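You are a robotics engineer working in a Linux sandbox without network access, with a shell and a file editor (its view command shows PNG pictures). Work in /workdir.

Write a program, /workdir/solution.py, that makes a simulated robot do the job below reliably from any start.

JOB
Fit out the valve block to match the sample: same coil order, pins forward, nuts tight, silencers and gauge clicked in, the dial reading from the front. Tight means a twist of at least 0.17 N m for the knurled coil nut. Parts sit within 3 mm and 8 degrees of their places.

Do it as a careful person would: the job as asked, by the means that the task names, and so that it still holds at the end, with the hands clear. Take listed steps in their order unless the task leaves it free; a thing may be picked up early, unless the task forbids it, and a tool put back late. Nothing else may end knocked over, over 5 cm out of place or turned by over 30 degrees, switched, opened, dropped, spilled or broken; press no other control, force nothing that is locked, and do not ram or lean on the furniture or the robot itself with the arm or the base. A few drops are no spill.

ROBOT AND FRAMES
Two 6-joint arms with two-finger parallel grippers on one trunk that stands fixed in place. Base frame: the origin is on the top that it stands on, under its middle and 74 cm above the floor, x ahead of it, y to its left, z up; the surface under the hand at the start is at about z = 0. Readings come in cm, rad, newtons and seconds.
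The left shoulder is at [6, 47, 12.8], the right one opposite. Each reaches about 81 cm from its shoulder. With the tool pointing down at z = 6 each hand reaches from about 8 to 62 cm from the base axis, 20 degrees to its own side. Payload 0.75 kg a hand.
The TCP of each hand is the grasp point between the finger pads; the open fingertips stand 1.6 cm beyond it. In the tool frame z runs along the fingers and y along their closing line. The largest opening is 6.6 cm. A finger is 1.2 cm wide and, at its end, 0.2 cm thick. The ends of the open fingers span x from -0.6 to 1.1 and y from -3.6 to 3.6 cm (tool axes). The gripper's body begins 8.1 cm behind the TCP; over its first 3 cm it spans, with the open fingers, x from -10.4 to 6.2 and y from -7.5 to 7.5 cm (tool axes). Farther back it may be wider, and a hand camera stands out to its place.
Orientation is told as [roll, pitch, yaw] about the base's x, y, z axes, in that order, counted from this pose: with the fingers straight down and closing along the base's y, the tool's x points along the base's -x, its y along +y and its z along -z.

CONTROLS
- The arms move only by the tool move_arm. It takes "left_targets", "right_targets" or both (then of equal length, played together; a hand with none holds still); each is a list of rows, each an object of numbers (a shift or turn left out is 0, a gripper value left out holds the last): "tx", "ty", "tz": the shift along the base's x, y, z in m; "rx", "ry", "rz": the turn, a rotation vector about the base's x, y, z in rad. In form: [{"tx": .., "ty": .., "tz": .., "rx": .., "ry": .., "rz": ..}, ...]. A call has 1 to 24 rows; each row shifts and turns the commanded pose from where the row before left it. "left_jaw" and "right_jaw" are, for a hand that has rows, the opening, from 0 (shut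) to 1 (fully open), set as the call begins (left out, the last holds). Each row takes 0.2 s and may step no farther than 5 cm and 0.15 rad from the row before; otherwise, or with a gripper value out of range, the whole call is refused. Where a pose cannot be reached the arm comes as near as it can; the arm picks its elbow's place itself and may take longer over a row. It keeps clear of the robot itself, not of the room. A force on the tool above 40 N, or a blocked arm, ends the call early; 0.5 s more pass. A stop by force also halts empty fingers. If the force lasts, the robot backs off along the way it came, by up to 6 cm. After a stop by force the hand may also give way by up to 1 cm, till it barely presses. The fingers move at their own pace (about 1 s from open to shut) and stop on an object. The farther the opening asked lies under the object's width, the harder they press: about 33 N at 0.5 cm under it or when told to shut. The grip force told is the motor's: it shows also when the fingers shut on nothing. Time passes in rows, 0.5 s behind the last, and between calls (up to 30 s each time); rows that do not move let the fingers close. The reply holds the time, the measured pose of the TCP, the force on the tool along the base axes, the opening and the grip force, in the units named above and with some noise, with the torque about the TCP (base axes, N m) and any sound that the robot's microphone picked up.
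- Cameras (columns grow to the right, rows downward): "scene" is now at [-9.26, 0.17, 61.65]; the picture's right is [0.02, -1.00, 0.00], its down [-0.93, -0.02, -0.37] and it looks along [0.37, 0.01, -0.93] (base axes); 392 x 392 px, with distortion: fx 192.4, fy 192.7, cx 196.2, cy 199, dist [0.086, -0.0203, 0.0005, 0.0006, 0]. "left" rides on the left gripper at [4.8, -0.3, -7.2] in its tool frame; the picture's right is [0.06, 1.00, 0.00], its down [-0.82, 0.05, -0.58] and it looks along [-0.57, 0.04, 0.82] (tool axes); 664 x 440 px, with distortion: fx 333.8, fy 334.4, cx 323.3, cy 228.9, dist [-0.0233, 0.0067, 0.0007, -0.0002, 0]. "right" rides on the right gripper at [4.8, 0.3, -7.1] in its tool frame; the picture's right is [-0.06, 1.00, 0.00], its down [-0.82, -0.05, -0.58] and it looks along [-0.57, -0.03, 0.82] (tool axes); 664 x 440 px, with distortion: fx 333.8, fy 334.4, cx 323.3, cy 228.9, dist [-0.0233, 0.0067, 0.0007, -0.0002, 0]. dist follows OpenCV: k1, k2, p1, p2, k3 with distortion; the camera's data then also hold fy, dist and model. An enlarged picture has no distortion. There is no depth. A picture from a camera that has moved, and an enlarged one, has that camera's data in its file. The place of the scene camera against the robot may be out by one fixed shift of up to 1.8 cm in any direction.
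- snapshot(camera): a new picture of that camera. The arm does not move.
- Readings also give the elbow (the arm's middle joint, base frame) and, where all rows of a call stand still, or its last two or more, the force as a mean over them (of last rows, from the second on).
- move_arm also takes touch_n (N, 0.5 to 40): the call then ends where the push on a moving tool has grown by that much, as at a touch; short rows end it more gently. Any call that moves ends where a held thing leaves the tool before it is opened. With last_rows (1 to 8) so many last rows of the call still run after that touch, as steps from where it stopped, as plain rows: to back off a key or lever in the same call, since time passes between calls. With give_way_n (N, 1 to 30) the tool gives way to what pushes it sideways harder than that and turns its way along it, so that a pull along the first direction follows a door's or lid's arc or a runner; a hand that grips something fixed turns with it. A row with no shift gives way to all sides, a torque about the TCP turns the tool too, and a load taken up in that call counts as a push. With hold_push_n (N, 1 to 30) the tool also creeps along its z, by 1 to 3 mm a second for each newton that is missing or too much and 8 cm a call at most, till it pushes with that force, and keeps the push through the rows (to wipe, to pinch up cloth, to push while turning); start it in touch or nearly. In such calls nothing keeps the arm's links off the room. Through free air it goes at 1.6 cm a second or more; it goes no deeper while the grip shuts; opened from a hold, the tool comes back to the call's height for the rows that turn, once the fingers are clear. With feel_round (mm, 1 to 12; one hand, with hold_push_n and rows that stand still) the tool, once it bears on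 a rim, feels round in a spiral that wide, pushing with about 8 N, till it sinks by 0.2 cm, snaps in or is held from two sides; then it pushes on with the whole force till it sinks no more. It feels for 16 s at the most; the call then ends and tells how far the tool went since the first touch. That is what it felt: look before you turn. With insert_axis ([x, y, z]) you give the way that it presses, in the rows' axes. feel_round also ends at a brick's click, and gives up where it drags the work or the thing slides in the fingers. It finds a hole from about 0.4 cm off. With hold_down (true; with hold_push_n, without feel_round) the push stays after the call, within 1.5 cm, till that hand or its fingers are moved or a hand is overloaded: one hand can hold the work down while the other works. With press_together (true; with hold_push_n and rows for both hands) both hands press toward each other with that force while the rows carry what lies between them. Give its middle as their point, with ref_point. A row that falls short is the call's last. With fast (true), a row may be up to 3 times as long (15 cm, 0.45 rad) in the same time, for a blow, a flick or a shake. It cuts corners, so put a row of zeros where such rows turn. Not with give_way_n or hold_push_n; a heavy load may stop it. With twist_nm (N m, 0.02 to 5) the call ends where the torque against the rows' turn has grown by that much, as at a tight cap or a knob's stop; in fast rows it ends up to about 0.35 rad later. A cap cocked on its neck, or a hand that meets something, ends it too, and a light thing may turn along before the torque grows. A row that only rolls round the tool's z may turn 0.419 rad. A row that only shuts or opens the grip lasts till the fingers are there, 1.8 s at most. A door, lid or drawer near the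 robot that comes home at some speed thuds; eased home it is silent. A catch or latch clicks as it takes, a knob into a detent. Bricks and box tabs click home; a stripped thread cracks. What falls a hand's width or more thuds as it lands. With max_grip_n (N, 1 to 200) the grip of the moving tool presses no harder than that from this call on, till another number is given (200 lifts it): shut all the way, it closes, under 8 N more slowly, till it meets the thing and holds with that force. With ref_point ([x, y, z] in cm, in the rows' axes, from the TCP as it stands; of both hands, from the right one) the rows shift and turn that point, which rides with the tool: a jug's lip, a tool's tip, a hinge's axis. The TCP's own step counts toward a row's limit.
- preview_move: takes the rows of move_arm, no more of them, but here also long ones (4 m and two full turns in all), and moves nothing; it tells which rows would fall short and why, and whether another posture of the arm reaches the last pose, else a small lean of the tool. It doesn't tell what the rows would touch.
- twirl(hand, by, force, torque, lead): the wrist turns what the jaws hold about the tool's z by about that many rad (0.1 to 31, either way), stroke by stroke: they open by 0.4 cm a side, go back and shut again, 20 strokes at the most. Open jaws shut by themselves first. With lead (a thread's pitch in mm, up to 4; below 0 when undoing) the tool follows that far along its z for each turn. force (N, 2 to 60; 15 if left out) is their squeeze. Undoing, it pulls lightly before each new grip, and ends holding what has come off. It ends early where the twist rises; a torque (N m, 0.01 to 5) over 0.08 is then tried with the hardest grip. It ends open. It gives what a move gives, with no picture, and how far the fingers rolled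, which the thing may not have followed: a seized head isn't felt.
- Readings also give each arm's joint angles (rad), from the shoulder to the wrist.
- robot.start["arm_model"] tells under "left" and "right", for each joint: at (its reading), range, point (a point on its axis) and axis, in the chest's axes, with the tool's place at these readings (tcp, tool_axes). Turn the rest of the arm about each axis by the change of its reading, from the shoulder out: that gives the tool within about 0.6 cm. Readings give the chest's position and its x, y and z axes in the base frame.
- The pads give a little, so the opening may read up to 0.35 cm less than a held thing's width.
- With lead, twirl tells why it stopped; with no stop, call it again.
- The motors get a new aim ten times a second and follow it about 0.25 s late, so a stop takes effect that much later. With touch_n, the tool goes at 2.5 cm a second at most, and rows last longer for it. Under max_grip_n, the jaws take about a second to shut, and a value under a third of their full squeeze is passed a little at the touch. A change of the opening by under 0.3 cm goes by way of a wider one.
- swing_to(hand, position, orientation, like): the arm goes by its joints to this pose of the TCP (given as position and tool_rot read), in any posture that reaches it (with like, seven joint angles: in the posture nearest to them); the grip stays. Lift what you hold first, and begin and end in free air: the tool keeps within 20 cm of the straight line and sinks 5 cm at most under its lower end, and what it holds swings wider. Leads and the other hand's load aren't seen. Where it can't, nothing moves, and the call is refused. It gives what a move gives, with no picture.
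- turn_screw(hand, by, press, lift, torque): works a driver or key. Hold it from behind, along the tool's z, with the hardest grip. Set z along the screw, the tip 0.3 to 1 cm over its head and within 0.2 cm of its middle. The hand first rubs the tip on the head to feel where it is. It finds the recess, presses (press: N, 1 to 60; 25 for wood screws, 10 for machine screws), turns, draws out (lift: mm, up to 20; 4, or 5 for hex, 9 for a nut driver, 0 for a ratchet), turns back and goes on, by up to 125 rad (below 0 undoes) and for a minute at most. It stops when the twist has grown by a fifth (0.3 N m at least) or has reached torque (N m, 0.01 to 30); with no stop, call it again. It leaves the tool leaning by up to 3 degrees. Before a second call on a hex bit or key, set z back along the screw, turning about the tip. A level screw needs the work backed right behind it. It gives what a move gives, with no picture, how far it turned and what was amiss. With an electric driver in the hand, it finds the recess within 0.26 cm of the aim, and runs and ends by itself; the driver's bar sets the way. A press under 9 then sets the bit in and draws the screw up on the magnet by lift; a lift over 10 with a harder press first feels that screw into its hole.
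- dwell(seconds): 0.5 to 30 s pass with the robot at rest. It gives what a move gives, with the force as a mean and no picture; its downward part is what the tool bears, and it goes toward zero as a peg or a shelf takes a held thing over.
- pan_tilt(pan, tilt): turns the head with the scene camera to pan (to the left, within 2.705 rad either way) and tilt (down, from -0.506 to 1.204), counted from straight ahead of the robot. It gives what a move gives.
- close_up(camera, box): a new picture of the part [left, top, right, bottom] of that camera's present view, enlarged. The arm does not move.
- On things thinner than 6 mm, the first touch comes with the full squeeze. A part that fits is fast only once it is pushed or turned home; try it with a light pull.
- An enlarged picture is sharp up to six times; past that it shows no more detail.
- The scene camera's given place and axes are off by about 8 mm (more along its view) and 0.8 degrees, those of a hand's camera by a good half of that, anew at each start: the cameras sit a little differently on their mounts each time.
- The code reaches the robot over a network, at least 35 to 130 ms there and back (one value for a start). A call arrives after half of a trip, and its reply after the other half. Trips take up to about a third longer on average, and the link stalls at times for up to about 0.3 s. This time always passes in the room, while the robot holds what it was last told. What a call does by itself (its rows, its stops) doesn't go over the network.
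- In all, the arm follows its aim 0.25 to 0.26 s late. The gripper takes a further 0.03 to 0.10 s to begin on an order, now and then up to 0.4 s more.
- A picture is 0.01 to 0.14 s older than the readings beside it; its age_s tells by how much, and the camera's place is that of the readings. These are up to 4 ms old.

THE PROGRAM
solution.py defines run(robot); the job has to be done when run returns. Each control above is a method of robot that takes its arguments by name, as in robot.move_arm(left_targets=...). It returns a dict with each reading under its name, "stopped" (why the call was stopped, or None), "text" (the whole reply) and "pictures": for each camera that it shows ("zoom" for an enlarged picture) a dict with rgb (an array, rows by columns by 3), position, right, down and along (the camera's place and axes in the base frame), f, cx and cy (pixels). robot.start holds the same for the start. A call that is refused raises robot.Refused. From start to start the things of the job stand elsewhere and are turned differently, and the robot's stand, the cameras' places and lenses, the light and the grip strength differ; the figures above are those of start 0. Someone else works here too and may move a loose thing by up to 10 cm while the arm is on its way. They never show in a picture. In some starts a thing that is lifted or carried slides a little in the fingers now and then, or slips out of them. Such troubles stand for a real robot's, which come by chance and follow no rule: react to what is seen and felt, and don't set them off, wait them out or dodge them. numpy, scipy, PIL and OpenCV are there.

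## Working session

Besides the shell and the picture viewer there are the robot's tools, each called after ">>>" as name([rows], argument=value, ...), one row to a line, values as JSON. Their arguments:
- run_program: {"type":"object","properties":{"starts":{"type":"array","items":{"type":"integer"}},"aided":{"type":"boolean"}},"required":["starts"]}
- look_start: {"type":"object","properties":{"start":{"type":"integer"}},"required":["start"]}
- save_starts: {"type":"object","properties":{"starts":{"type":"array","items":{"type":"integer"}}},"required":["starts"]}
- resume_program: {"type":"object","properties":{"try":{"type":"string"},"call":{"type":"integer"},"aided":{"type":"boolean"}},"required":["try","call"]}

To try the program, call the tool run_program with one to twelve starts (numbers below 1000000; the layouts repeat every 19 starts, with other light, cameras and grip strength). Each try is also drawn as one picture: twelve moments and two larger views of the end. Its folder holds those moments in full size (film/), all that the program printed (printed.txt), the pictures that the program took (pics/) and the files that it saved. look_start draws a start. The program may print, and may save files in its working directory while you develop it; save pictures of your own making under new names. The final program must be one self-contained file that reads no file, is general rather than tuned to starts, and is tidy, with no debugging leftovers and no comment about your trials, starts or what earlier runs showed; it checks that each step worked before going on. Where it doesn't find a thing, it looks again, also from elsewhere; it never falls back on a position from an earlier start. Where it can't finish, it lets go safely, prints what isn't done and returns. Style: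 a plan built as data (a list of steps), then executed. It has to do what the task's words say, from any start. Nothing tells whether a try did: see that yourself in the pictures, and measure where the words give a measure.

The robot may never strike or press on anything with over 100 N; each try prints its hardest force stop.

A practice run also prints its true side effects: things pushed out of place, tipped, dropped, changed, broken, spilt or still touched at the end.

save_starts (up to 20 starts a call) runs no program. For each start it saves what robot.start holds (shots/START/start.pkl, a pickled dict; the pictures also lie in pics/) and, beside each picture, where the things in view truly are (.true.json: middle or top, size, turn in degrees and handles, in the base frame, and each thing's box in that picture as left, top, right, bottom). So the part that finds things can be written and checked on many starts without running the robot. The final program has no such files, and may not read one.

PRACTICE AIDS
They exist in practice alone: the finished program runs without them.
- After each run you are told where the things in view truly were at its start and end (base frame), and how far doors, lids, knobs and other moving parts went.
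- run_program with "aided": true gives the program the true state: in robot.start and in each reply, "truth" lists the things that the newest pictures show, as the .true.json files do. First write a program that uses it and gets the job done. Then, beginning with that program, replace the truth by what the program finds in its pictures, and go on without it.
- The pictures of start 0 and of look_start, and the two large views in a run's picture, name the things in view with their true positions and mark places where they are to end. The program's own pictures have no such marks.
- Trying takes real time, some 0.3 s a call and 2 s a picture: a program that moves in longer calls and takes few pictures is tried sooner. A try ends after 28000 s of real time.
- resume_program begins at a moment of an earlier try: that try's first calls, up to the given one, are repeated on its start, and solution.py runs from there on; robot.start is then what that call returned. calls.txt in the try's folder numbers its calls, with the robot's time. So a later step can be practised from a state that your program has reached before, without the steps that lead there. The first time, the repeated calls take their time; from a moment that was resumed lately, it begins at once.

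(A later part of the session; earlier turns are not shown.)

```bash
cd /workdir && cat src/g_job.py
```

```text
# ---------------------------------------------------------------------------- the job

Step = namedtuple("Step", "name action part seat after")
Move = namedtuple("Move", "arm grasp goal")
Load = namedtuple("Load", "arm part held origin")
LEANS = [(0,), (0, 0.25, -0.25), (0.25, -0.25, 0.5, -0.5), (0.785, -0.785, 0.96, -0.96)]
SPINS = [turn(z=index * np.pi / 8) for index in range(16)]
NUT_OPENING, MOST_TURNS, TIGHT = 4.2, 11, 0.27
FEEL_AROUND = [(0, 0), (0, 0), (0.13, 0), (-0.13, 0), (0, 0.13), (0, -0.13)]
ON_A_LEVEL = [1.0, 1.0, 1.0, 0.015, 0.015, 0.2]


def is_upright(frame):
    return frame[2, 2] > 0.97


def apart(first, second):
    """The level distance between two poses."""
    return norm(first[:2, 3] - second[:2, 3])


def raised(tool):
    """The tool drawn back along its fingers and lifted to the height for travel."""
    back = tool @ shift(z=-3)
    return shift(z=max(TRAVEL_HEIGHT - back[2, 3], 0)) @ back


def opening_for(part, frame):
    return part.width + (1.5 if is_upright(frame) else 0.8)


def grasps(part, frame, lean):
    """Poses of the tool in the part's frame at which the fingers close along a level line."""
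    spins = SPINS if part.is_round else SPINS[::8]
    if not is_upright(frame):
        spins = [turn(z=np.arctan2(*frame[2, 1::-1])) @ spin for spin in SPINS[::8]]
    offsets = [(0, 0, part.short)] if lean == 0 else [(0.25, 0, max(part.short, 0.6)), (0.25, 0, 1.15)]
    return [shift(z=part.hold) @ spin @ turn(y=lean) @ DOWN @ inverse(shift(*offset))
            for spin in spins for offset in offsets]


class Job:
    """Finds the parts, carries them to the block and fastens them."""

    def __init__(self, robot):
        self.bench = Bench(robot)
        self.kinds = [NUT, SILENCER, GAUGE]
        self.fixed = [POLE]
        self.landmarks = []
        self.fitted = []
        self.loose = []
        self.stray = None
        self.load = None

    # ------------------------------------------------------------------------ looking

    def prepare(self):
        """Finds the block, calibrates the arms and reads the sample. Gives its coils in their order."""
        bench = self.bench
        bench.locate_block()
        for arm in bench.arms:
            bench.calibrate(arm)
        bench.align_head()
        views = list(bench.overview())
        sample, colours = self.read_sample(views)
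        self.landmarks = ([solid.moved(sample) for solid in SAMPLE_ROOM]
                          + [TUBE.moved(bench.block @ tube) for tube in TUBES])
        self.fixed += self.landmarks + [solid.moved(bench.block) for solid in [BLOCK_BODY, *BLOCK.solids]]
        coils = [coil(colour) for colour in colours]
        self.kinds += coils
        self.survey(views)
        return coils

    def read_sample(self, views):
        """The sample's pose and the colours of its coils."""
        for batch in itertools.chain([views], ([view] for view in self.bench.other_views())):
            samples = [find_sample(seen, gauge) for view in batch for likeness, gauge in find_parts(view, GAUGE)
                       if likeness > 0.42 for seen in (view, self.bench.head_view(*gauge[:2, 3], 14))]
            best = max(samples, key=lambda entry: entry[0], default=[0])
            if best[0] > 0.54:
                return best[1:]
        raise Trouble("the sample is not to be seen")

    def fitted_solids(self):
        return [solid for part, frame in self.fitted for solid in part.solids(frame)]

    def survey(self, views):
        """Renews the list of loose parts where the views show the bench."""
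        found, kept = [], self.loose
        for view in views:
            kept = [(part, frame) for part, frame in kept
                    if not view.holds(view.project(apply(frame, part.shape.corners)), 0.05 * view.size[1]).all()]
            taken = [(solid, 0) for solid in self.landmarks] + [(solid, 0.6) for solid in self.fitted_solids()]
            for part in self.kinds:
                for likeness, frame in find_parts(view, part):
                    behind = view.meet_level(view.project(apply(frame, part.eye)), 0)[None]
                    if likeness > 0.48 and not any(solid.hides(view.camera[:3, 3], behind, margin)[0]
                                                   for solid, margin in taken):
                        found.append((likeness, part, frame))
        self.loose = []
        for part, frame in [entry[1:] for entry in sorted(found, key=lambda entry: -entry[0])] + kept:
            if not any(part.meets(frame, *other) for other in self.loose):
                self.loose.append((part, frame))

    def find(self, part):
        """The pose of such a part as a hand's camera sees it from close by."""
        for views in (None, self.bench.overview(), self.bench.other_views()):
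            if views:
                self.survey(views)
            if self.stray and self.stray[0] is part and (views or self.loose):
                self.loose, self.stray = [self.stray, *self.loose], None
            for _, guess in [entry for entry in self.loose if entry[0] is part][:4]:
                view, frame = self.inspect(part, guess)
                self.loose = [entry for entry in self.loose if entry[1] is not guess]
                if frame is not None:
                    self.survey([view])
                    self.loose = [entry for entry in self.loose if not part.meets(frame, *entry)]
                    return frame
        raise Trouble(f"no {part.name} is to be found")

    def inspect(self, part, guess):
        """Looks at the place from above. Gives the view and the pose of the part near it, or None."""
        middle = apply(guess, part.eye)
        pointing = heading(guess) if part.has_front else 0
        views = [(arm, shift(*middle[:2], TRAVEL_HEIGHT + 1) @ turn(z=pointing) @ spin @ turn(y=lean) @ DOWN)
                 for arm in self.bench.arms for spin in SPINS[::2] for lean in (0, 0.3)]
        rated = [(self.strain(arm, tool, 3.0, self.fixed) + 3 * norm(tool[:2, 2]), arm, tool) for arm, tool in views]
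        for strain, arm, tool in sorted(rated, key=lambda entry: entry[0])[:6]:
            if strain < np.inf and self.bench.can_go(arm, tool):
                self.bench.go(arm, tool)
                view = arm.look(middle, 6.5)
                view.blinds += [(solid, 0.3) for solid in self.fitted_solids()]
                found = [entry for floor in (0.4, 2.3, 5.4, 8.6) for entry in find_parts(view, part, floor)
                         if norm((apply(entry[1], part.eye) - middle)[:2]) < 3.5]
                fits = [self.match(view, part, frame) for _, frame in sorted(found, key=lambda entry: -entry[0])[:4]]
                likeness, frame = max(fits, key=lambda entry: entry[0], default=(0, None))
                return view, frame if likeness > 0.5 else None
        return None, None

    @staticmethod
    def match(view, part, guess, radius=0.3, spread=ON_A_LEVEL, axes=np.eye(4)):
        """The likeness and exact pose of a part that is near the guess."""
        frame = scan(part.shape, view, guess, radius)[1]
        for _ in range(1 + part.has_front):
            frame = with_front(view, part, Fit(part.shape, [view], frame, spread, axes=axes).pose)
        return scan(part.shape, view, frame)[0], frame

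    def sight(self, arm, part, guess, radius=0.8):
        """The pose of a part that should be near the guess."""
        likeness, frame = self.match(arm.look(apply(guess, part.shape.corners), radius), part, guess, radius)
        if part.is_round and not part.has_front:
            frame = frame @ turn(z=heading(inverse(frame) @ guess))
        if likeness < 0.42 or norm(gap(guess, frame)[3:]) > 0.4:
            raise Trouble(f"the {part.name} is not as it should be")
        return frame

    def sight_load(self, arm, view):
        """Finds out how the part lies in the fingers now."""
        part, held = self.load.part, self.load.held
        pivot = shift(*apply(held, (0, 0, part.hold)))
        spread = np.array([0.5, 0.1, 0.5, 0.01, 0.004, 0.01])
        steady = self.match(view, part, arm.tool @ held, 0.8, spread, arm.tool)
        swung = max((self.match(view, part, arm.tool @ pivot @ turn(y=angle) @ inverse(pivot) @ held, 0.8,
                                spread * (1, 1, 1, 1, 40, 1), arm.tool) for angle in (0, 0.2, -0.2, 0.4, -0.4)),
                    key=lambda entry: entry[0])
        likeness, frame = swung if swung[0] > steady[0] + 0.1 else steady
        if likeness < 0.3:
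            raise Trouble(f"the {part.name} is not to be seen in the fingers")
        self.load = self.load._replace(held=inverse(arm.tool) @ frame)

    # ------------------------------------------------------------------------ choosing a grasp

    @staticmethod
    def strain(arm, tool, opening, obstacles, floor=0.0):
        """How awkward a pose of the tool is; infinite where it is out of reach or lacks room."""
        points = apply(tool, hand_points(opening))
        if tool[2, 2] > -0.5 or points[:, 2].min() < floor + 0.1:
            return np.inf
        room = min(solid.distance(points).min() for solid in obstacles)
        if room < 0.1 or not (arm.reaches(tool) and arm.reaches(raised(tool))):
            return np.inf
        joints = arm.joints_for(tool)
        low = points[norm(points - tool[:3, 3]) > 6, 2].min()
        return 2 * max(1 - room, 0) + max(3 - low, 0) + 0.1 * joints[5] ** 2 + 2 * max(1.2 - joints[2], 0)

    def moves(self, part, frame, goal, any_turn, leans):
        """The ways in which one hand can take the part to the goal, the easiest first."""
        opening = opening_for(part, frame)
        floor = apply(frame, part.shape.corners)[:, 2].min() + PORT_DEPTH * (part.has_stem and is_upright(frame))
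        obstacles = self.fixed + [solid for kind, place in self.fitted + self.loose for solid in kind.solids(place)]
        known, rated = {}, []
        for arm, lean in itertools.product(self.bench.arms, leans):
            for grasp in grasps(part, frame, lean):
                taking = self.strain(arm, frame @ grasp, opening, obstacles, floor)
                end_on = abs((grasp @ arm.mount)[2, 2]) * (not is_upright(frame))
                taking += norm(grasp[:3, 3] - (0, 0, part.hold)) + 6 * abs(lean) * is_upright(frame) + 8 * end_on
                for end in [goal @ spin for spin in SPINS[:16 if any_turn else 1] if taking < np.inf]:
                    key = (arm.side, *(end @ grasp).round(2).flat)
                    if key not in known:
                        known[key] = self.strain(arm, end @ grasp, opening, obstacles)
                    rated.append((taking + known[key], Move(arm, grasp, end)))
        return [move for strain, move in sorted(rated, key=lambda entry: entry[0])[:30] if strain < np.inf]

    def choose(self, part, frame, goal, any_turn, leans):
        for move in self.moves(part, frame, goal, any_turn, leans):
            start, end = frame @ move.grasp, move.goal @ move.grasp
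            if self.bench.can_go(move.arm, raised(start), start, raised(start), raised(end), end):
                return move
        return None

    def resting_places(self, part):
        """Free places on the block where a part can wait for another grasp."""
        places = [self.bench.block @ place for place in (PORT_SEATS if part.has_stem else LEDGES)]
        return [place @ spin for spin in SPINS[:1 if part.is_round else 16:2] for place in places
                if all(apart(place, other) > 3 for _, other in self.fitted + self.loose)]

    def next_move(self, part, frame, seat):
        """A move to the seat, or else to a place from which a hand can take the part there."""
        for leans in LEANS[part.has_stem:]:
            move = self.choose(part, frame, seat, not part.has_front, leans)
            for place in [] if move else self.resting_places(part):
                if move is None and self.moves(part, place, seat, not part.has_front, LEANS[part.has_stem]):
                    move = self.choose(part, frame, place, part.is_round, leans)
            if move:
                return move
        raise Trouble(f"neither hand can take the {part.name} to its place")

    # ------------------------------------------------------------------------ carrying

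    def take(self, part, frame, move):
        arm = move.arm
        self.bench.go(arm, raised(frame @ move.grasp))
        arm.grip(opening_for(part, frame))
        for back in (3.0, 1.0, 0.0):
            arm.glide(frame @ move.grasp @ shift(z=-back))
            frame = self.sight(arm, part, frame)
        arm.settle(frame @ move.grasp, within=0.07, leeway=0.15)
        arm.grip(0)
        if abs(arm.width + 0.1 - part.width) > 0.25:
            raise Trouble(f"the fingers did not close on the {part.name}")
        held = inverse(arm.tool) @ frame
        self.load = Load(arm, part, shift(y=-held[1, 3]) @ held, frame)
        arm.glide(shift(z=2.5) @ arm.tool, 0.6)
        self.bench.rise(arm)
        arm.heard = ""

    def holds(self):
        return self.load is not None and self.load.arm.width > self.load.part.width - 0.6

    def entry(self, goal):
        """How far above the goal the held part meets its hole or its tube."""
        if self.load.part.has_stem:
            return PORT_DEPTH * is_upright(goal)
        place = inverse(self.bench.block) @ goal
        return max(TUBE_TOP - place[2, 3], 0) * any(apart(place, tube) < 1 for tube in TUBES)

    def aim(self, goal):
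        """Holds the part over the goal and looks at both. Gives the goal as the hand sees it."""
        (arm, part, held, _), entry = self.load, self.entry(goal)
        arm.glide(shift(z=entry + (4.0 if part is GAUGE else 2.2)) @ goal @ inverse(held))
        if not self.holds():
            raise Trouble(f"the {part.name} slipped out of the fingers")
        view = arm.look(np.vstack([apply(arm.tool @ held, part.shape.corners), apply(goal, circle(4, entry))]), 0.8)
        self.sight_load(arm, view)
        view.blinds += [(solid, 0.15) for solid in self.fitted_solids() + part.solids(arm.tool @ self.load.held)]
        fit = Fit(BLOCK, [view], self.bench.block, [0.15] * 3 + [0.004] * 3, 0.25)
        return fit.pose @ inverse(self.bench.block) @ goal if fit.support > 0.7 and fit.count > 15 else goal

    def put(self, goal):
        """Lowers the part until it has entered its hole or tube. Gives the tool's pose for the goal."""
        arm, entry = self.load.arm, self.entry(goal)
        over = shift(z=entry + 2.2) @ goal @ inverse(self.load.held)
        self.bench.go(arm, shift(z=max(TRAVEL_HEIGHT - over[2, 3], 0)) @ over)
        for offset in FEEL_AROUND:
            seated = self.aim(goal) @ inverse(self.load.held)
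            seated = shift(*arm.tool[:2, :2] @ offset) @ seated
            arm.glide(shift(z=entry + 0.45) @ seated, 0.6)
            if entry < 0.5:
                return seated
            arm.settle(shift(z=entry + 0.45) @ seated, self.load.held[:3, 3])
            for depth in (0.8, 1.1):
                arm.glide(shift(z=entry - depth) @ seated, 0.3, free=False)
                if gap(seated, arm.tool)[2] < entry - min(0.45, 0.22 * entry):
                    return seated
                if arm.force[2] > 9:
                    break
        raise Trouble(f"the {self.load.part.name} does not go into its place")

    def set_down(self, goal):
        """Puts the part at the goal, lowers it until it rests and lets go."""
        arm, seated = self.load.arm, self.put(goal)
        for depth in (0.1, 0.4):
            arm.glide(shift(z=-depth) @ seated, 0.5, free=False)
            if gap(seated, arm.tool)[2] < 0.1 or arm.force[2] > 8:
                break
        self.let_go(arm)

    def let_go(self, arm):
        self.load = None
        arm.grip(arm.opening)
        arm.glide(arm.tool @ shift(z=-3), 0.8)
        self.bench.rise(arm)

    def fetch(self, step):
        """Takes a part into a hand that can bring it to its seat. Gives that move."""
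        part, seat = step.part, self.bench.block @ step.seat
        frame = self.find(part)
        for _ in range(3):
            move = self.next_move(part, frame, seat)
            self.take(part, frame, move)
            if apart(move.goal, seat) < 0.1 and not (part.has_front and abs(gap(move.goal, seat)[5]) > 0.01):
                return move
            self.set_down(move.goal)
            frame = self.inspect(part, move.goal)[1] if move.grasp[2, 2] > -0.9 else self.sight(move.arm, part, move.goal)
            if frame is None:
                break
        raise Trouble(f"the {part.name} does not get to its place")

    def recover(self):
        """Sets down what is held, gets the hands clear and forgets where the loose parts were."""
        try:
            if self.holds():
                self.set_down(self.load.origin)
        except (Trouble, self.bench.robot.Refused) as trouble:
            print(f"While setting a part down: {trouble}")
        self.load, self.loose = None, []
        for arm in self.bench.arms:
            if arm.tool[2, 3] < TRAVEL_HEIGHT + 2:
                self.let_go(arm)

    # ------------------------------------------------------------------------ the steps

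    def confirm(self, arm, step, heights):
        """Checks that the part stands at its seat, within these heights, and takes note of it."""
        part, seat = step.part, self.bench.block @ step.seat
        guess = shift(z=np.mean(heights)) @ seat
        self.fitted = [entry for entry in self.fitted if norm(gap(entry[1], seat)[:3]) > 1]

        def sits_right(frame):
            error = gap(seat, frame if part.has_front else frame @ turn(z=heading(inverse(frame) @ seat)))
            return (norm(error[:2]) < 0.25 and heights[0] < error[2] < heights[1] and norm(error[3:5]) < 0.08
                    and abs(error[5]) < np.radians(5.5))

        likeness, frame = self.match(arm.look(apply(guess, part.shape.corners), 0.8), part, guess, 0.8)
        if likeness < 0.42 or not sits_right(frame):
            frame = self.inspect(part, guess)[1]
            if frame is None or not sits_right(frame):
                self.stray = part, guess
                raise Trouble(f"the {part.name} does not sit right")
        self.fitted.append((part, seat))

    def slide_on(self, step):
        move = self.fetch(step)
        self.set_down(move.goal)
        self.confirm(move.arm, step, (-0.2, 0.25))

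    def start_nut(self, step):
        move = self.fetch(step)
        self.put(move.goal)
        self.let_go(move.arm)
        self.confirm(move.arm, step, (-0.2, 1.05))

    def free_roll(self, arm):
        """The readings between which the last joint can turn where the tool is."""
        free = []
        for end in (-2.8, 2.8):
            for angle in np.linspace(end, arm.read[5], 8):
                if arm.can_follow([np.linspace(arm.read, np.r_[arm.read[:5], angle], 20)]):
                    break
            free.append(angle)
        return free

    def tighten(self, step):
        axis = shift(*(self.bench.block @ step.seat)[:3, 3]) @ shift(z=NUT.hold + NUT.short + 0.15)
        rated = [(self.strain(arm, axis @ spin @ DOWN, NUT_OPENING, self.fixed), arm, axis @ spin @ DOWN)
                 for arm in self.bench.arms for spin in SPINS]
        for strain, arm, tool in sorted(rated, key=lambda entry: entry[0]):
            if strain < np.inf and self.bench.can_go(arm, raised(tool), tool):
                break
        else:
            raise Trouble("neither hand reaches the nut")
        self.bench.go(arm, raised(tool))
        arm.grip(NUT_OPENING)
        arm.glide(tool, 0.8)
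        clockwise = int(np.sign(arm.chain.axes[5] @ arm.chain.tool[:3, 2]))
        first, last = self.free_roll(arm)[::clockwise]

        def take_hold(force):
            arm.roll(first)
            arm.settle(axis @ turn(z=heading(arm.tool @ DOWN)) @ DOWN, within=0.06, leeway=0.22)
            arm.grip(0, force)
            if abs(arm.width + 0.07 - NUT.width) > 0.2:
                raise Trouble("the fingers did not close on the nut")

        for _ in range(int(MOST_TURNS * 2 * np.pi / max(abs(last - first), 1.0))):
            take_hold(15)
            try:
                arm.roll(last, 0.3, twist_nm=0.09)
                resists = arm.twist > 0.13
            except Stopped:
                resists = True
            arm.grip(NUT_OPENING)
            if resists:
                take_hold(28)
                for _ in range(8):
                    arm.roll(arm.command[5] + 0.07 * clockwise)
                    if arm.twist >= TIGHT:
                        self.let_go(arm)
                        return self.confirm(arm, step, (-0.25, 0.2))
                arm.grip(NUT_OPENING)
        raise Trouble("the nut does not get tight")

    def click_in(self, step):
        move = self.fetch(step)
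        arm, seated = move.arm, self.put(move.goal)
        for depth in np.arange(0, 1.6, 0.25):
            if "snap" in arm.heard or arm.force[2] > 22:
                break
            arm.glide(shift(z=-depth) @ seated, 0.3, free=False)
        self.let_go(arm)
        if "snap" not in arm.heard.split("pop")[-1]:
            self.stray = step.part, move.goal
            raise Trouble(f"the {step.part.name} has not clicked in")
        self.confirm(arm, step, (-0.25, 0.25))

    def perform(self, step):
        """Tries a step until it has worked, a few times at most."""
        for attempt in range(5):
            try:
                if attempt:
                    self.recover()
                step.action(self, step)
                return True
            except (Trouble, self.bench.robot.Refused) as trouble:
                print(f"{step.name}: {trouble}")
        self.stand_down()
        return False

    def stand_down(self):
        """Lets go of everything and parks the hands."""
        try:
            self.recover()
            for arm in self.bench.arms:
                self.bench.park(arm)
        except (Trouble, self.bench.robot.Refused) as trouble:
            print(f"While getting the hands clear: {trouble}")


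def make_plan(coils):
    sides = ("left", "middle", "right")
    plan = [Step(f"{side} coil on", Job.slide_on, part, seat, None)
            for side, part, seat in zip(sides, coils, COIL_SEATS)]
    for side, seat in zip(sides, NUT_SEATS):
        plan += [Step(f"{side} nut on", Job.start_nut, NUT, seat, f"{side} coil on"),
                 Step(f"{side} nut tight", Job.tighten, NUT, seat, f"{side} nut on")]
    return plan + [Step("left silencer in", Job.click_in, SILENCER, PORT_SEATS[0], None),
                   Step("right silencer in", Job.click_in, SILENCER, PORT_SEATS[2], None),
                   Step("gauge in", Job.click_in, GAUGE, PORT_SEATS[1], None)]


def run(robot):
    job = Job(robot)
    undone = []
    try:
        plan = make_plan(job.prepare())
    except (Trouble, robot.Refused) as trouble:
        plan, undone = [], [f"the whole job, as {trouble}"]
    for step in plan:
        if step.after in undone or not job.perform(step):
            undone.append(step.name)
    job.stand_down()
    print("Not done: " + ", ".join(undone) if undone else "Done.")
```

```bash
cd /workdir && cat src/a_geometry.py src/b_vision.py src/c_shapes.py
```

```text
"""Fits out the valve block like the sample: coils, coil nuts, silencers and gauge.

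Lengths are in cm, angles in rad, and a pose is a 4 x 4 matrix. The block's frame has its origin
on the middle port, x toward the valves, y to the left as seen from the front and z up.
"""
import itertools
from collections import namedtuple

import cv2
import numpy as np
from scipy.optimize import least_squares
from scipy.spatial import ConvexHull
from scipy.spatial.transform import Rotation


class Trouble(Exception):
    """A step did not work out."""


class Stopped(Trouble):
    """A move ended early."""


# ---------------------------------------------------------------------------- poses

def pose(rotation=None, position=(0, 0, 0)):
    result = np.eye(4)
    result[:3, 3] = position
    if rotation is not None:
        result[:3, :3] = rotation
    return result


def shift(x=0.0, y=0.0, z=0.0):
    return pose(None, (x, y, z))


def turn(x=0.0, y=0.0, z=0.0):
    """The turn about the origin by a rotation vector."""
    return pose(cv2.Rodrigues(np.array([x, y, z], float))[0])


def from_vector(vector):
    """The pose for a shift followed by a rotation vector."""
    return shift(*vector[:3]) @ turn(*vector[3:])


def to_vector(frame):
    return np.r_[frame[:3, 3], Rotation.from_matrix(frame[:3, :3]).as_rotvec()]


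def gap(start, end):
    """The shift and the turn that lead from one pose to another, in the outer axes."""
    return np.r_[end[:3, 3] - start[:3, 3], to_vector(end @ inverse(start))[3:]]


def inverse(frame):
    return pose(frame[:3, :3].T, -frame[:3, :3].T @ frame[:3, 3])


def apply(frame, points):
    return np.asarray(points, float) @ frame[:3, :3].T + frame[:3, 3]


def from_axes(axes, position):
    left, _, right = np.linalg.svd(np.array(axes, float).T)
    return pose(left @ right, position)


def heading(frame):
    return np.arctan2(frame[1, 0], frame[0, 0])


def wrap(angle):
    return (angle + np.pi) % (2 * np.pi) - np.pi


def norm(vector):
    return np.linalg.norm(vector, axis=-1)


DOWN = turn(y=np.pi)


# ---------------------------------------------------------------------------- pictures and edges

class View:
    """A picture without distortion, and the pose of the camera that took it."""

    def __init__(self, picture, camera=None):
        self.rgb = cv2.GaussianBlur(picture["rgb"].astype(np.float32), (0, 0), 0.7)
        self.focal = picture["f"]
        self.centre = np.array([picture["cx"], picture["cy"]])
        self.size = np.array(self.rgb.shape[1::-1])
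        self.camera = told_camera(picture) if camera is None else camera
        self.blinds = []
        self.fields = {}

    def project(self, points):
        seen = apply(inverse(self.camera), points)
        return self.centre + self.focal * seen[..., :2] / np.maximum(seen[..., 2:], 0.1)

    def meet_level(self, pixel, height):
        """The point at that height which shows at the pixel."""
        ray = self.camera[:3, :3] @ np.r_[(pixel - self.centre) / self.focal, 1]
        return self.camera[:3, 3] + ray * (height - self.camera[2, 3]) / ray[2]

    def holds(self, pixels, margin=2):
        return ((pixels > margin) & (pixels < self.size - 1 - margin)).all(-1)

    def scale(self, point):
        """Pixels per cm at that point."""
        return self.focal / max(apply(inverse(self.camera), point)[2], 1.0)

    def colours(self, pixels):
        grid = pixels.reshape(-1, pixels.shape[-2], 2).astype(np.float32)
        found = cv2.remap(self.rgb, grid, None, cv2.INTER_LINEAR, borderMode=cv2.BORDER_REPLICATE)
        return found.reshape(pixels.shape[:-1] + (3,))

    def slopes(self, tone, shrink):
        """The directions of the edges in the shrunken picture, near unit length where they are clear."""
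        key = (tuple(tone), shrink)
        if key not in self.fields:
            small = cv2.resize(self.rgb, None, fx=shrink, fy=shrink, interpolation=cv2.INTER_AREA)
            small = cv2.GaussianBlur(small, (0, 0), 0.7)
            layers = small @ np.reshape(tone, (3, 1)) if any(tone) else small / np.sqrt(3)
            slope = np.stack(np.gradient(layers, axis=(1, 0)), -1)
            size = np.sqrt((slope ** 2).sum((2, 3), keepdims=True))
            self.fields[key] = (slope / (size + 2.5)).astype(np.float32)
        return self.fields[key]


def told_camera(picture):
    return from_axes([picture["right"], picture["down"], picture["along"]], picture["position"])


class Solid:
    """A convex piece. Its tone weighs red, green and blue so that it stands out from the rest."""

    def __init__(self, corners, tone=None):
        hull = ConvexHull(corners)
        self.corners = hull.points[hull.vertices]
        self.planes = np.unique(hull.equations.round(5), axis=0)
        self.tone = tone

    def hides(self, eye, points, margin=0.0):
        """Whether the piece, grown by the margin, lies between the eye and each point."""
        room = margin - self.planes[:, :3] @ eye - self.planes[:, 3]
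        rate = (points - eye) @ self.planes[:, :3].T
        crossing = room / np.where(np.abs(rate) < 1e-9, 1e-9, rate)
        enters = np.where(rate <= -1e-9, crossing, 0).max(1)
        return enters < np.where(rate > -1e-9, crossing, 1).min(1).clip(max=1)

    def moved(self, frame):
        return Solid(apply(frame, self.corners), self.tone)

    def distance(self, points):
        """A lower bound of how far the points lie outside the piece."""
        return (points @ self.planes[:, :3].T + self.planes[:, 3]).max(-1)

    def outline(self, frame, view):
        """Edge rows along the piece's silhouette."""
        pixels = view.project(apply(frame, self.corners))
        order = cv2.convexHull(pixels.astype(np.float32), clockwise=True, returnPoints=False)[:, 0]
        order = np.r_[order, order[0]]
        run = np.r_[0, np.cumsum(norm(np.diff(pixels[order], axis=0)))]
        count = int(4.5 * run[-1] / view.scale(frame[:3, 3])) + 4
        places = (np.arange(count) + 0.5) * run[-1] / count
        side = np.searchsorted(run, places) - 1
        along = np.diff(self.corners[order], axis=0)[side]
        share = (places - run[side]) / np.diff(run)[side]
        return edge_rows(self.corners[order][side] + share[:, None] * along, along, self.tone)


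def edge_rows(points, along, tone):
    """Rows of point, direction and tone; the toned side lies to the left, seen from outside."""
    return np.c_[points, along / norm(along)[:, None], np.tile(tone, (len(points), 1))]


def circle(radius, height, count=32, middle=(0, 0)):
    angles = (np.arange(count) + 0.5) * 2 * np.pi / count
    return np.c_[middle[0] + radius * np.cos(angles), middle[1] + radius * np.sin(angles),
                 np.full(count, float(height))]


def round_edge(radius, height, tone, count=24, middle=(0, 0)):
    points = circle(radius, height, count, middle)
    return edge_rows(points, np.cross((0, 0, 1), points - (*middle, height)), tone)


def straight_edge(start, end, tone, count=8):
    points = np.linspace(start, end, 2 * count + 1)[1::2]
    return edge_rows(points, np.tile(np.subtract(end, start), (count, 1)), tone)


def lathed(profile, tone=None):
    """The piece whose (radius, height) profile is turned about z."""
    return Solid(np.vstack([circle(radius, height) for radius, height in profile]), tone)


def box(xs, ys, zs, tone=None):
    return Solid(list(itertools.product(xs, ys, zs)), tone)


class Shape:
    """Convex pieces, and the edges that show on their upper faces or just below them."""

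    def __init__(self, solids, marks=()):
        self.solids = solids
        self.marks = list(marks)
        self.corners = np.vstack([solid.corners for solid in solids])

    def edges(self, frame, view):
        """The edge rows that the view shows of the shape at that pose."""
        rows = np.vstack(self.marks + [solid.outline(frame, view) for solid in self.solids
                                       if solid.tone is not None])
        points = apply(frame, rows[:, :3])
        seen = view.holds(view.project(points), 4)
        eye = apply(inverse(frame), view.camera[:3, 3])
        raised = rows[:, :3].copy()
        raised[:sum(map(len, self.marks)), 2] += 0.12
        for solid in self.solids:
            seen &= ~solid.hides(eye, raised, -0.015)
        for solid, margin in view.blinds:
            seen &= ~solid.hides(view.camera[:3, 3], points, margin)
        return rows[seen]


ANY, DARK, LIGHT = (0, 0, 0), (-1 / 3, -1 / 3, -1 / 3), (1 / 3, 1 / 3, 1 / 3)


def show_rows(view, frame, rows):
    """The pixels of edge rows, and their normals in the picture."""
    pixels = view.project(apply(frame, rows[:, :3]))
    along = view.project(apply(frame, rows[:, :3] + 0.01 * rows[:, 3:6])) - pixels
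    return pixels, np.c_[-along[:, 1], along[:, 0]] / np.maximum(norm(along), 1e-9)[:, None]


def scan(shape, view, guess, radius=0.1):
    """Slides a shape over the picture. Gives its best likeness, up to 1, and the pose for that."""
    rows = shape.edges(guess, view)
    if len(rows) < 25:
        return 0.0, guess
    middle = apply(guess, rows[:, :3].mean(0))
    shrink = min(1.0, 2 ** (np.round(2 * np.log2(11 / view.scale(middle))) / 2))
    reach = int(radius * view.scale(middle) * shrink) + 1
    pixels, normal = show_rows(view, guess, rows)
    columns, lines = ((pixels + 0.5) * shrink).astype(int).T
    steps = np.arange(-reach, reach + 1)
    total = np.zeros((len(steps), len(steps)))
    for tone in np.unique(rows[:, 6:], axis=0):
        own, field = (rows[:, 6:] == tone).all(1), view.slopes(tone, shrink)
        near = field[(lines[own, None] + steps).clip(0, field.shape[0] - 1)[:, :, None],
                     (columns[own, None] + steps).clip(0, field.shape[1] - 1)[:, None]]
        across, down = normal[own].T.astype(np.float32)[:, :, None, None, None]
        drop = -(near[..., 0] * across + near[..., 1] * down)
        total += (drop[..., 0] if tone.any() else norm(drop) - 0.7 * norm(near[..., 0] * down - near[..., 1] * across)).sum(0)
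    best = np.array(np.unravel_index(total.argmax(), total.shape))[::-1]
    found = view.meet_level(view.project(middle) + (best - reach) / shrink, middle[2])
    return total.max() / len(rows), shift(*found - middle) @ guess


def find_edges(view, frame, rows, reach):
    """For each edge row: its normal in the picture, the edge's pixel, and whether it was found."""
    pixels, normal = show_rows(view, frame, rows)
    steps = np.arange(-np.ceil(reach) - 1.5, np.ceil(reach) + 1.6, 0.5)
    profile = view.colours(pixels[:, None] + normal[:, None] * steps[:, None])
    drop, steps = profile[:, :-4] - profile[:, 4:], steps[2:-2]
    strength = np.where(rows[:, 6:].any(1)[:, None], np.einsum("nsc,nc->ns", drop, rows[:, 6:]),
                        norm(drop) / np.sqrt(3))
    before, at, after = strength[:, :-2], strength[:, 1:-1], strength[:, 2:]
    peak = (at >= before) & (at > after) & (at > 4)
    worth = peak * np.sqrt(at.clip(0, 60)) * np.exp(-0.7 * (steps[1:-1] / reach) ** 2)
    best = np.arange(len(rows)), worth.argmax(1)
    bend = np.minimum(before[best] - 2 * at[best] + after[best], -1e-6)
    offset = steps[1:-1][best[1]] + np.clip(0.25 * (before[best] - after[best]) / bend, -0.5, 0.5)
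    return normal, pixels + normal * offset[:, None], peak.any(1)


def misfit(view, frame, rows, normal, target):
    """How far the rows lie from their edges in pixels, and the slope of that by the shape's pose."""
    relative = inverse(view.camera) @ frame
    seen = apply(relative, rows[:, :3])
    flat = seen[:, :2] / seen[:, 2:]
    pull = view.focal / seen[:, 2:] * np.c_[normal, -(normal * flat).sum(1)] @ relative[:3, :3]
    miss = ((view.centre + view.focal * flat - target) * normal).sum(1)
    return miss, np.c_[pull, np.cross(rows[:, :3], pull)]


class Fit:
    """The pose at which a shape's edges match the views, starting from a guess.

    The spread tells how far the pose may lie from the guess along and about the given axes, and
    the reach how far edges are sought at first. The support is the share of edges that match.
    """

    def __init__(self, shape, views, guess, spread, reach=0.3, axes=np.eye(4)):
        self.pose = guess
        weighed = np.kron(np.eye(2), (inverse(axes) @ guess)[:3, :3]) / np.reshape(spread, (6, 1))
        stiffness = weighed.T @ weighed
        for stage in np.geomspace(reach, 0.03, 6):
            found = []
            for view in views:
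                rows = shape.edges(self.pose, view)
                if len(rows):
                    pixels = max(stage * view.scale(self.pose[:3, 3]), 2.0)
                    found.append((view, rows, pixels, *find_edges(view, self.pose, rows, pixels)))
            self.count = sum(len(entry[1]) for entry in found)
            for _ in range(3):
                self.information, pull, matches = np.zeros((6, 6)), np.zeros(6), 0
                for view, rows, pixels, normal, target, good in found:
                    miss, slope = misfit(view, self.pose, rows, normal, target)
                    weight = good / (1 + (2 * miss / pixels) ** 2) ** 2 * (4 / pixels) ** 2
                    self.information += slope.T @ (weight[:, None] * slope)
                    pull += slope.T @ (weight * miss)
                    matches += (good & (np.abs(miss) < 0.6 * pixels)).sum()
                pull += stiffness @ to_vector(inverse(guess) @ self.pose)
                self.pose = self.pose @ from_vector(-np.linalg.solve(self.information + stiffness, pull))
        self.support = matches / max(self.count, 20)


# ---------------------------------------------------------------------------- what things look like

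PORTS = [shift(0, y, 0) for y in (6.2, 0, -6.2)]
TUBES = [shift(6.6, y, 0) for y in (5.2, 0, -5.2)]
LEDGES = [shift(0.2, y, 0) for y in (3.1, -3.1)]
BLOCK_HEIGHT, VALVE_TOP, COIL_TOP, TUBE_TOP, PORT_DEPTH = 2.4, 2.8, 5.8, 7.0, 1.5
BLUE_RING, RED_NEEDLE, BRASS = (-0.7, 0, 0.7), (1, -0.5, -0.5), (0.45, 0.2, -0.65)
NEEDLE_AT_ZERO = np.radians(135)

BLOCK = Shape(
    [box((4.2, 8.7), (tube[1, 3] - 1.4, tube[1, 3] + 1.4), (0, VALVE_TOP)) for tube in TUBES],
    [round_edge(0.795, 0, BLUE_RING, 32, port[:2, 3]) for port in PORTS]
    + [round_edge(0.095, 2.88, DARK, 10, (4.65, tube[1, 3] + y)) for tube in TUBES for y in (-0.9, 0.9)]
    + [round_edge(0.3, TUBE_TOP, ANY, 12, tube[:2, 3]) for tube in TUBES])
BLOCK_BODY = box((-2.3, 9.2), (-9.6, 9.6), (-BLOCK_HEIGHT, 0))
TUBE = lathed([(0.39, VALVE_TOP), (0.39, TUBE_TOP)])
SAMPLE_ROOM = [box((front, 11), (-10, 10), (-BLOCK_HEIGHT, top)) for front, top in ((-2.5, 3.8), (3.6, 7.6), (8.8, 13))]
POLE = lathed([(3.0, 0), (3.0, 60)])


def fingers(width):
    """The two fingers in the tool's frame."""
    sections = [(1.6, -0.27, 0.78, 0.25), (-4.6, -1.5, 2.0, 2.6)]
    return [Solid([(x, side * (width / 2 + y), z) for z, back, front, thick in sections
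                   for x in (back, front) for y in (0.08, thick)]) for side in (1, -1)]


def hand_points(width):
    """Points all over the fingers, the camera and the gripper's body, in the tool's frame."""
    points = []
    for side in (1, -1):
        for x_tip, x_root in ((-0.27, -1.5), (0.25, 0.25), (0.78, 2.0)):
            for y_tip, y_root in ((0, 0), (0.3, 2.6)):
                points.append(np.linspace((x_tip, side * (width / 2 + y_tip), 1.6),
                                          (x_root, side * (width / 2 + y_root), -4.6), 9))
    points.append(list(itertools.product(np.linspace(-10.4, 6.2, 9), np.linspace(-7.5, 7.5, 7), (-8.1, -11.1))))
    points.append(list(itertools.product((4.0, 5.3, 6.6), (-2.2, 0, 2.2), (-6.2, -8.0))))
    return np.vstack(points)


class Part:
    """A kind of part. Its frame lies in the middle of its foot; x points to its back.

    It shows as a spot of that tone and radius about the eye point. The fingers take it across y,
    where it is that wide, at the height called hold, and the TCP stays that far short of it. The
    rests are the turns in which it may lie on a level face.
    """

    def __init__(self, name, shape, tone, spot, eye, width, hold, short, rests, has_stem=False,
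                 is_round=True, has_front=False):
        self.name, self.shape, self.tone, self.spot, self.eye = name, shape, tone, spot, (0, 0, eye)
        self.width, self.hold, self.short = width, hold, short
        self.has_stem, self.is_round, self.has_front = has_stem, is_round, has_front
        self.rests = [shift(z=-apply(rest, shape.corners)[:, 2].min()) @ rest for rest in [np.eye(4), *rests]]

    def solids(self, frame):
        return [solid.moved(frame) for solid in self.shape.solids]

    def meets(self, frame, other, place):
        """Whether this part and another one would overlap, seen from above."""
        outlines = [cv2.convexHull(apply(at, part.shape.corners)[:, :2].astype(np.float32))
                    for part, at in ((self, frame), (other, place))]
        return cv2.intersectConvexConvex(*outlines)[0] > 0.2 * min(map(cv2.contourArea, outlines))

    def ways_to_lie(self):
        return [turn(z=yaw) @ rest for index, rest in enumerate(self.rests)
                for yaw in np.arange(1 if self.is_round and index == 0 else 20) * np.pi / 10]


COIL_BODY = Solid(np.vstack([ring + np.sign(ring) * (1.17, 0.77, 0) for ring in (circle(0.33, 0, 16), circle(0.33, 3, 16))]))
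COIL_SOCKET = box((-1.78, -1.5), (-0.88, 0.88), (0.55, 2.55), DARK)
COIL_PINS = Shape([COIL_BODY, COIL_SOCKET, box((-2.68, -1.78), (-0.3, 0.3), (0.94, 1.02), BRASS)]
                  + [box((-2.68, -1.78), (y - 0.04, y + 0.04), (1.4, 2.04), BRASS) for y in (-0.52, 0.52)])


def coil(colour):
    tone = (colour - colour.mean()) / norm(colour - colour.mean())
    shape = Shape([Solid(COIL_BODY.corners, tone), COIL_SOCKET, box((-2.7, -1.8), (-0.65, 0.65), (0.8, 2.0))],
                  [round_edge(0.42, 2.89, DARK, 16)])
    return Part("coil", shape, tone, 1.5, 2.9, width=2.2, hold=1.8, short=0.6, rests=[], is_round=False,
                has_front=True)


NUT = Part(
    "nut",
    Shape([lathed([(0.8, 0), (1.15, 0.24), (1.15, 1.33), (1.14, 1.4)], ANY)],
          [round_edge(0.43, 1.4, ANY, 16), round_edge(1.14, 1.4, ANY, 24)]),
    DARK, 1.2, 0.8, width=2.35, hold=0.85, short=1.05, rests=[])
SILENCER = Part(
    "silencer",
    Shape([lathed([(0.28, 0), (0.38, 0.1), (0.38, 1.5)], DARK), lathed([(0.8, 1.5), (0.8, 2.03)], DARK),
           lathed([(0.78, 2.03), (0.78, 4.57), (0.6, 4.9)], ANY)], [round_edge(0.6, 4.9, ANY, 10)]),
    LIGHT, 0.9, 3.8, width=1.56, hold=3.5, short=0.3, rests=[turn(y=np.pi / 2)], has_stem=True)
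GAUGE = Part(
    "gauge",
    Shape([lathed([(0.3, 0), (0.38, 0.1), (0.38, 1.5)]), lathed([(0.6, 1.5), (0.6, 2.4)]),
           lathed([(2.0, 2.4), (2.0, 4.0)], DARK)], [round_edge(1.835, 3.93, LIGHT, 64)]),
    LIGHT, 1.8, 3.9, width=4.0, hold=3.2, short=0.8, rests=[], has_stem=True, has_front=True)

COIL_SEATS = [tube @ shift(z=VALVE_TOP) for tube in TUBES]
NUT_SEATS = [tube @ shift(z=COIL_TOP) for tube in TUBES]
PORT_SEATS = [port @ shift(z=-PORT_DEPTH) for port in PORTS]
SAMPLE_COILS = [COIL_BODY.moved(seat) for seat in COIL_SEATS]
SAMPLE = Shape(SAMPLE_COILS + [solid for part, seat in zip([NUT] * 3 + [SILENCER, GAUGE, SILENCER], NUT_SEATS + PORT_SEATS)
                               for solid in part.solids(seat)],
               [round_edge(1.835, 3.93 - PORT_DEPTH, LIGHT, 48)])
```

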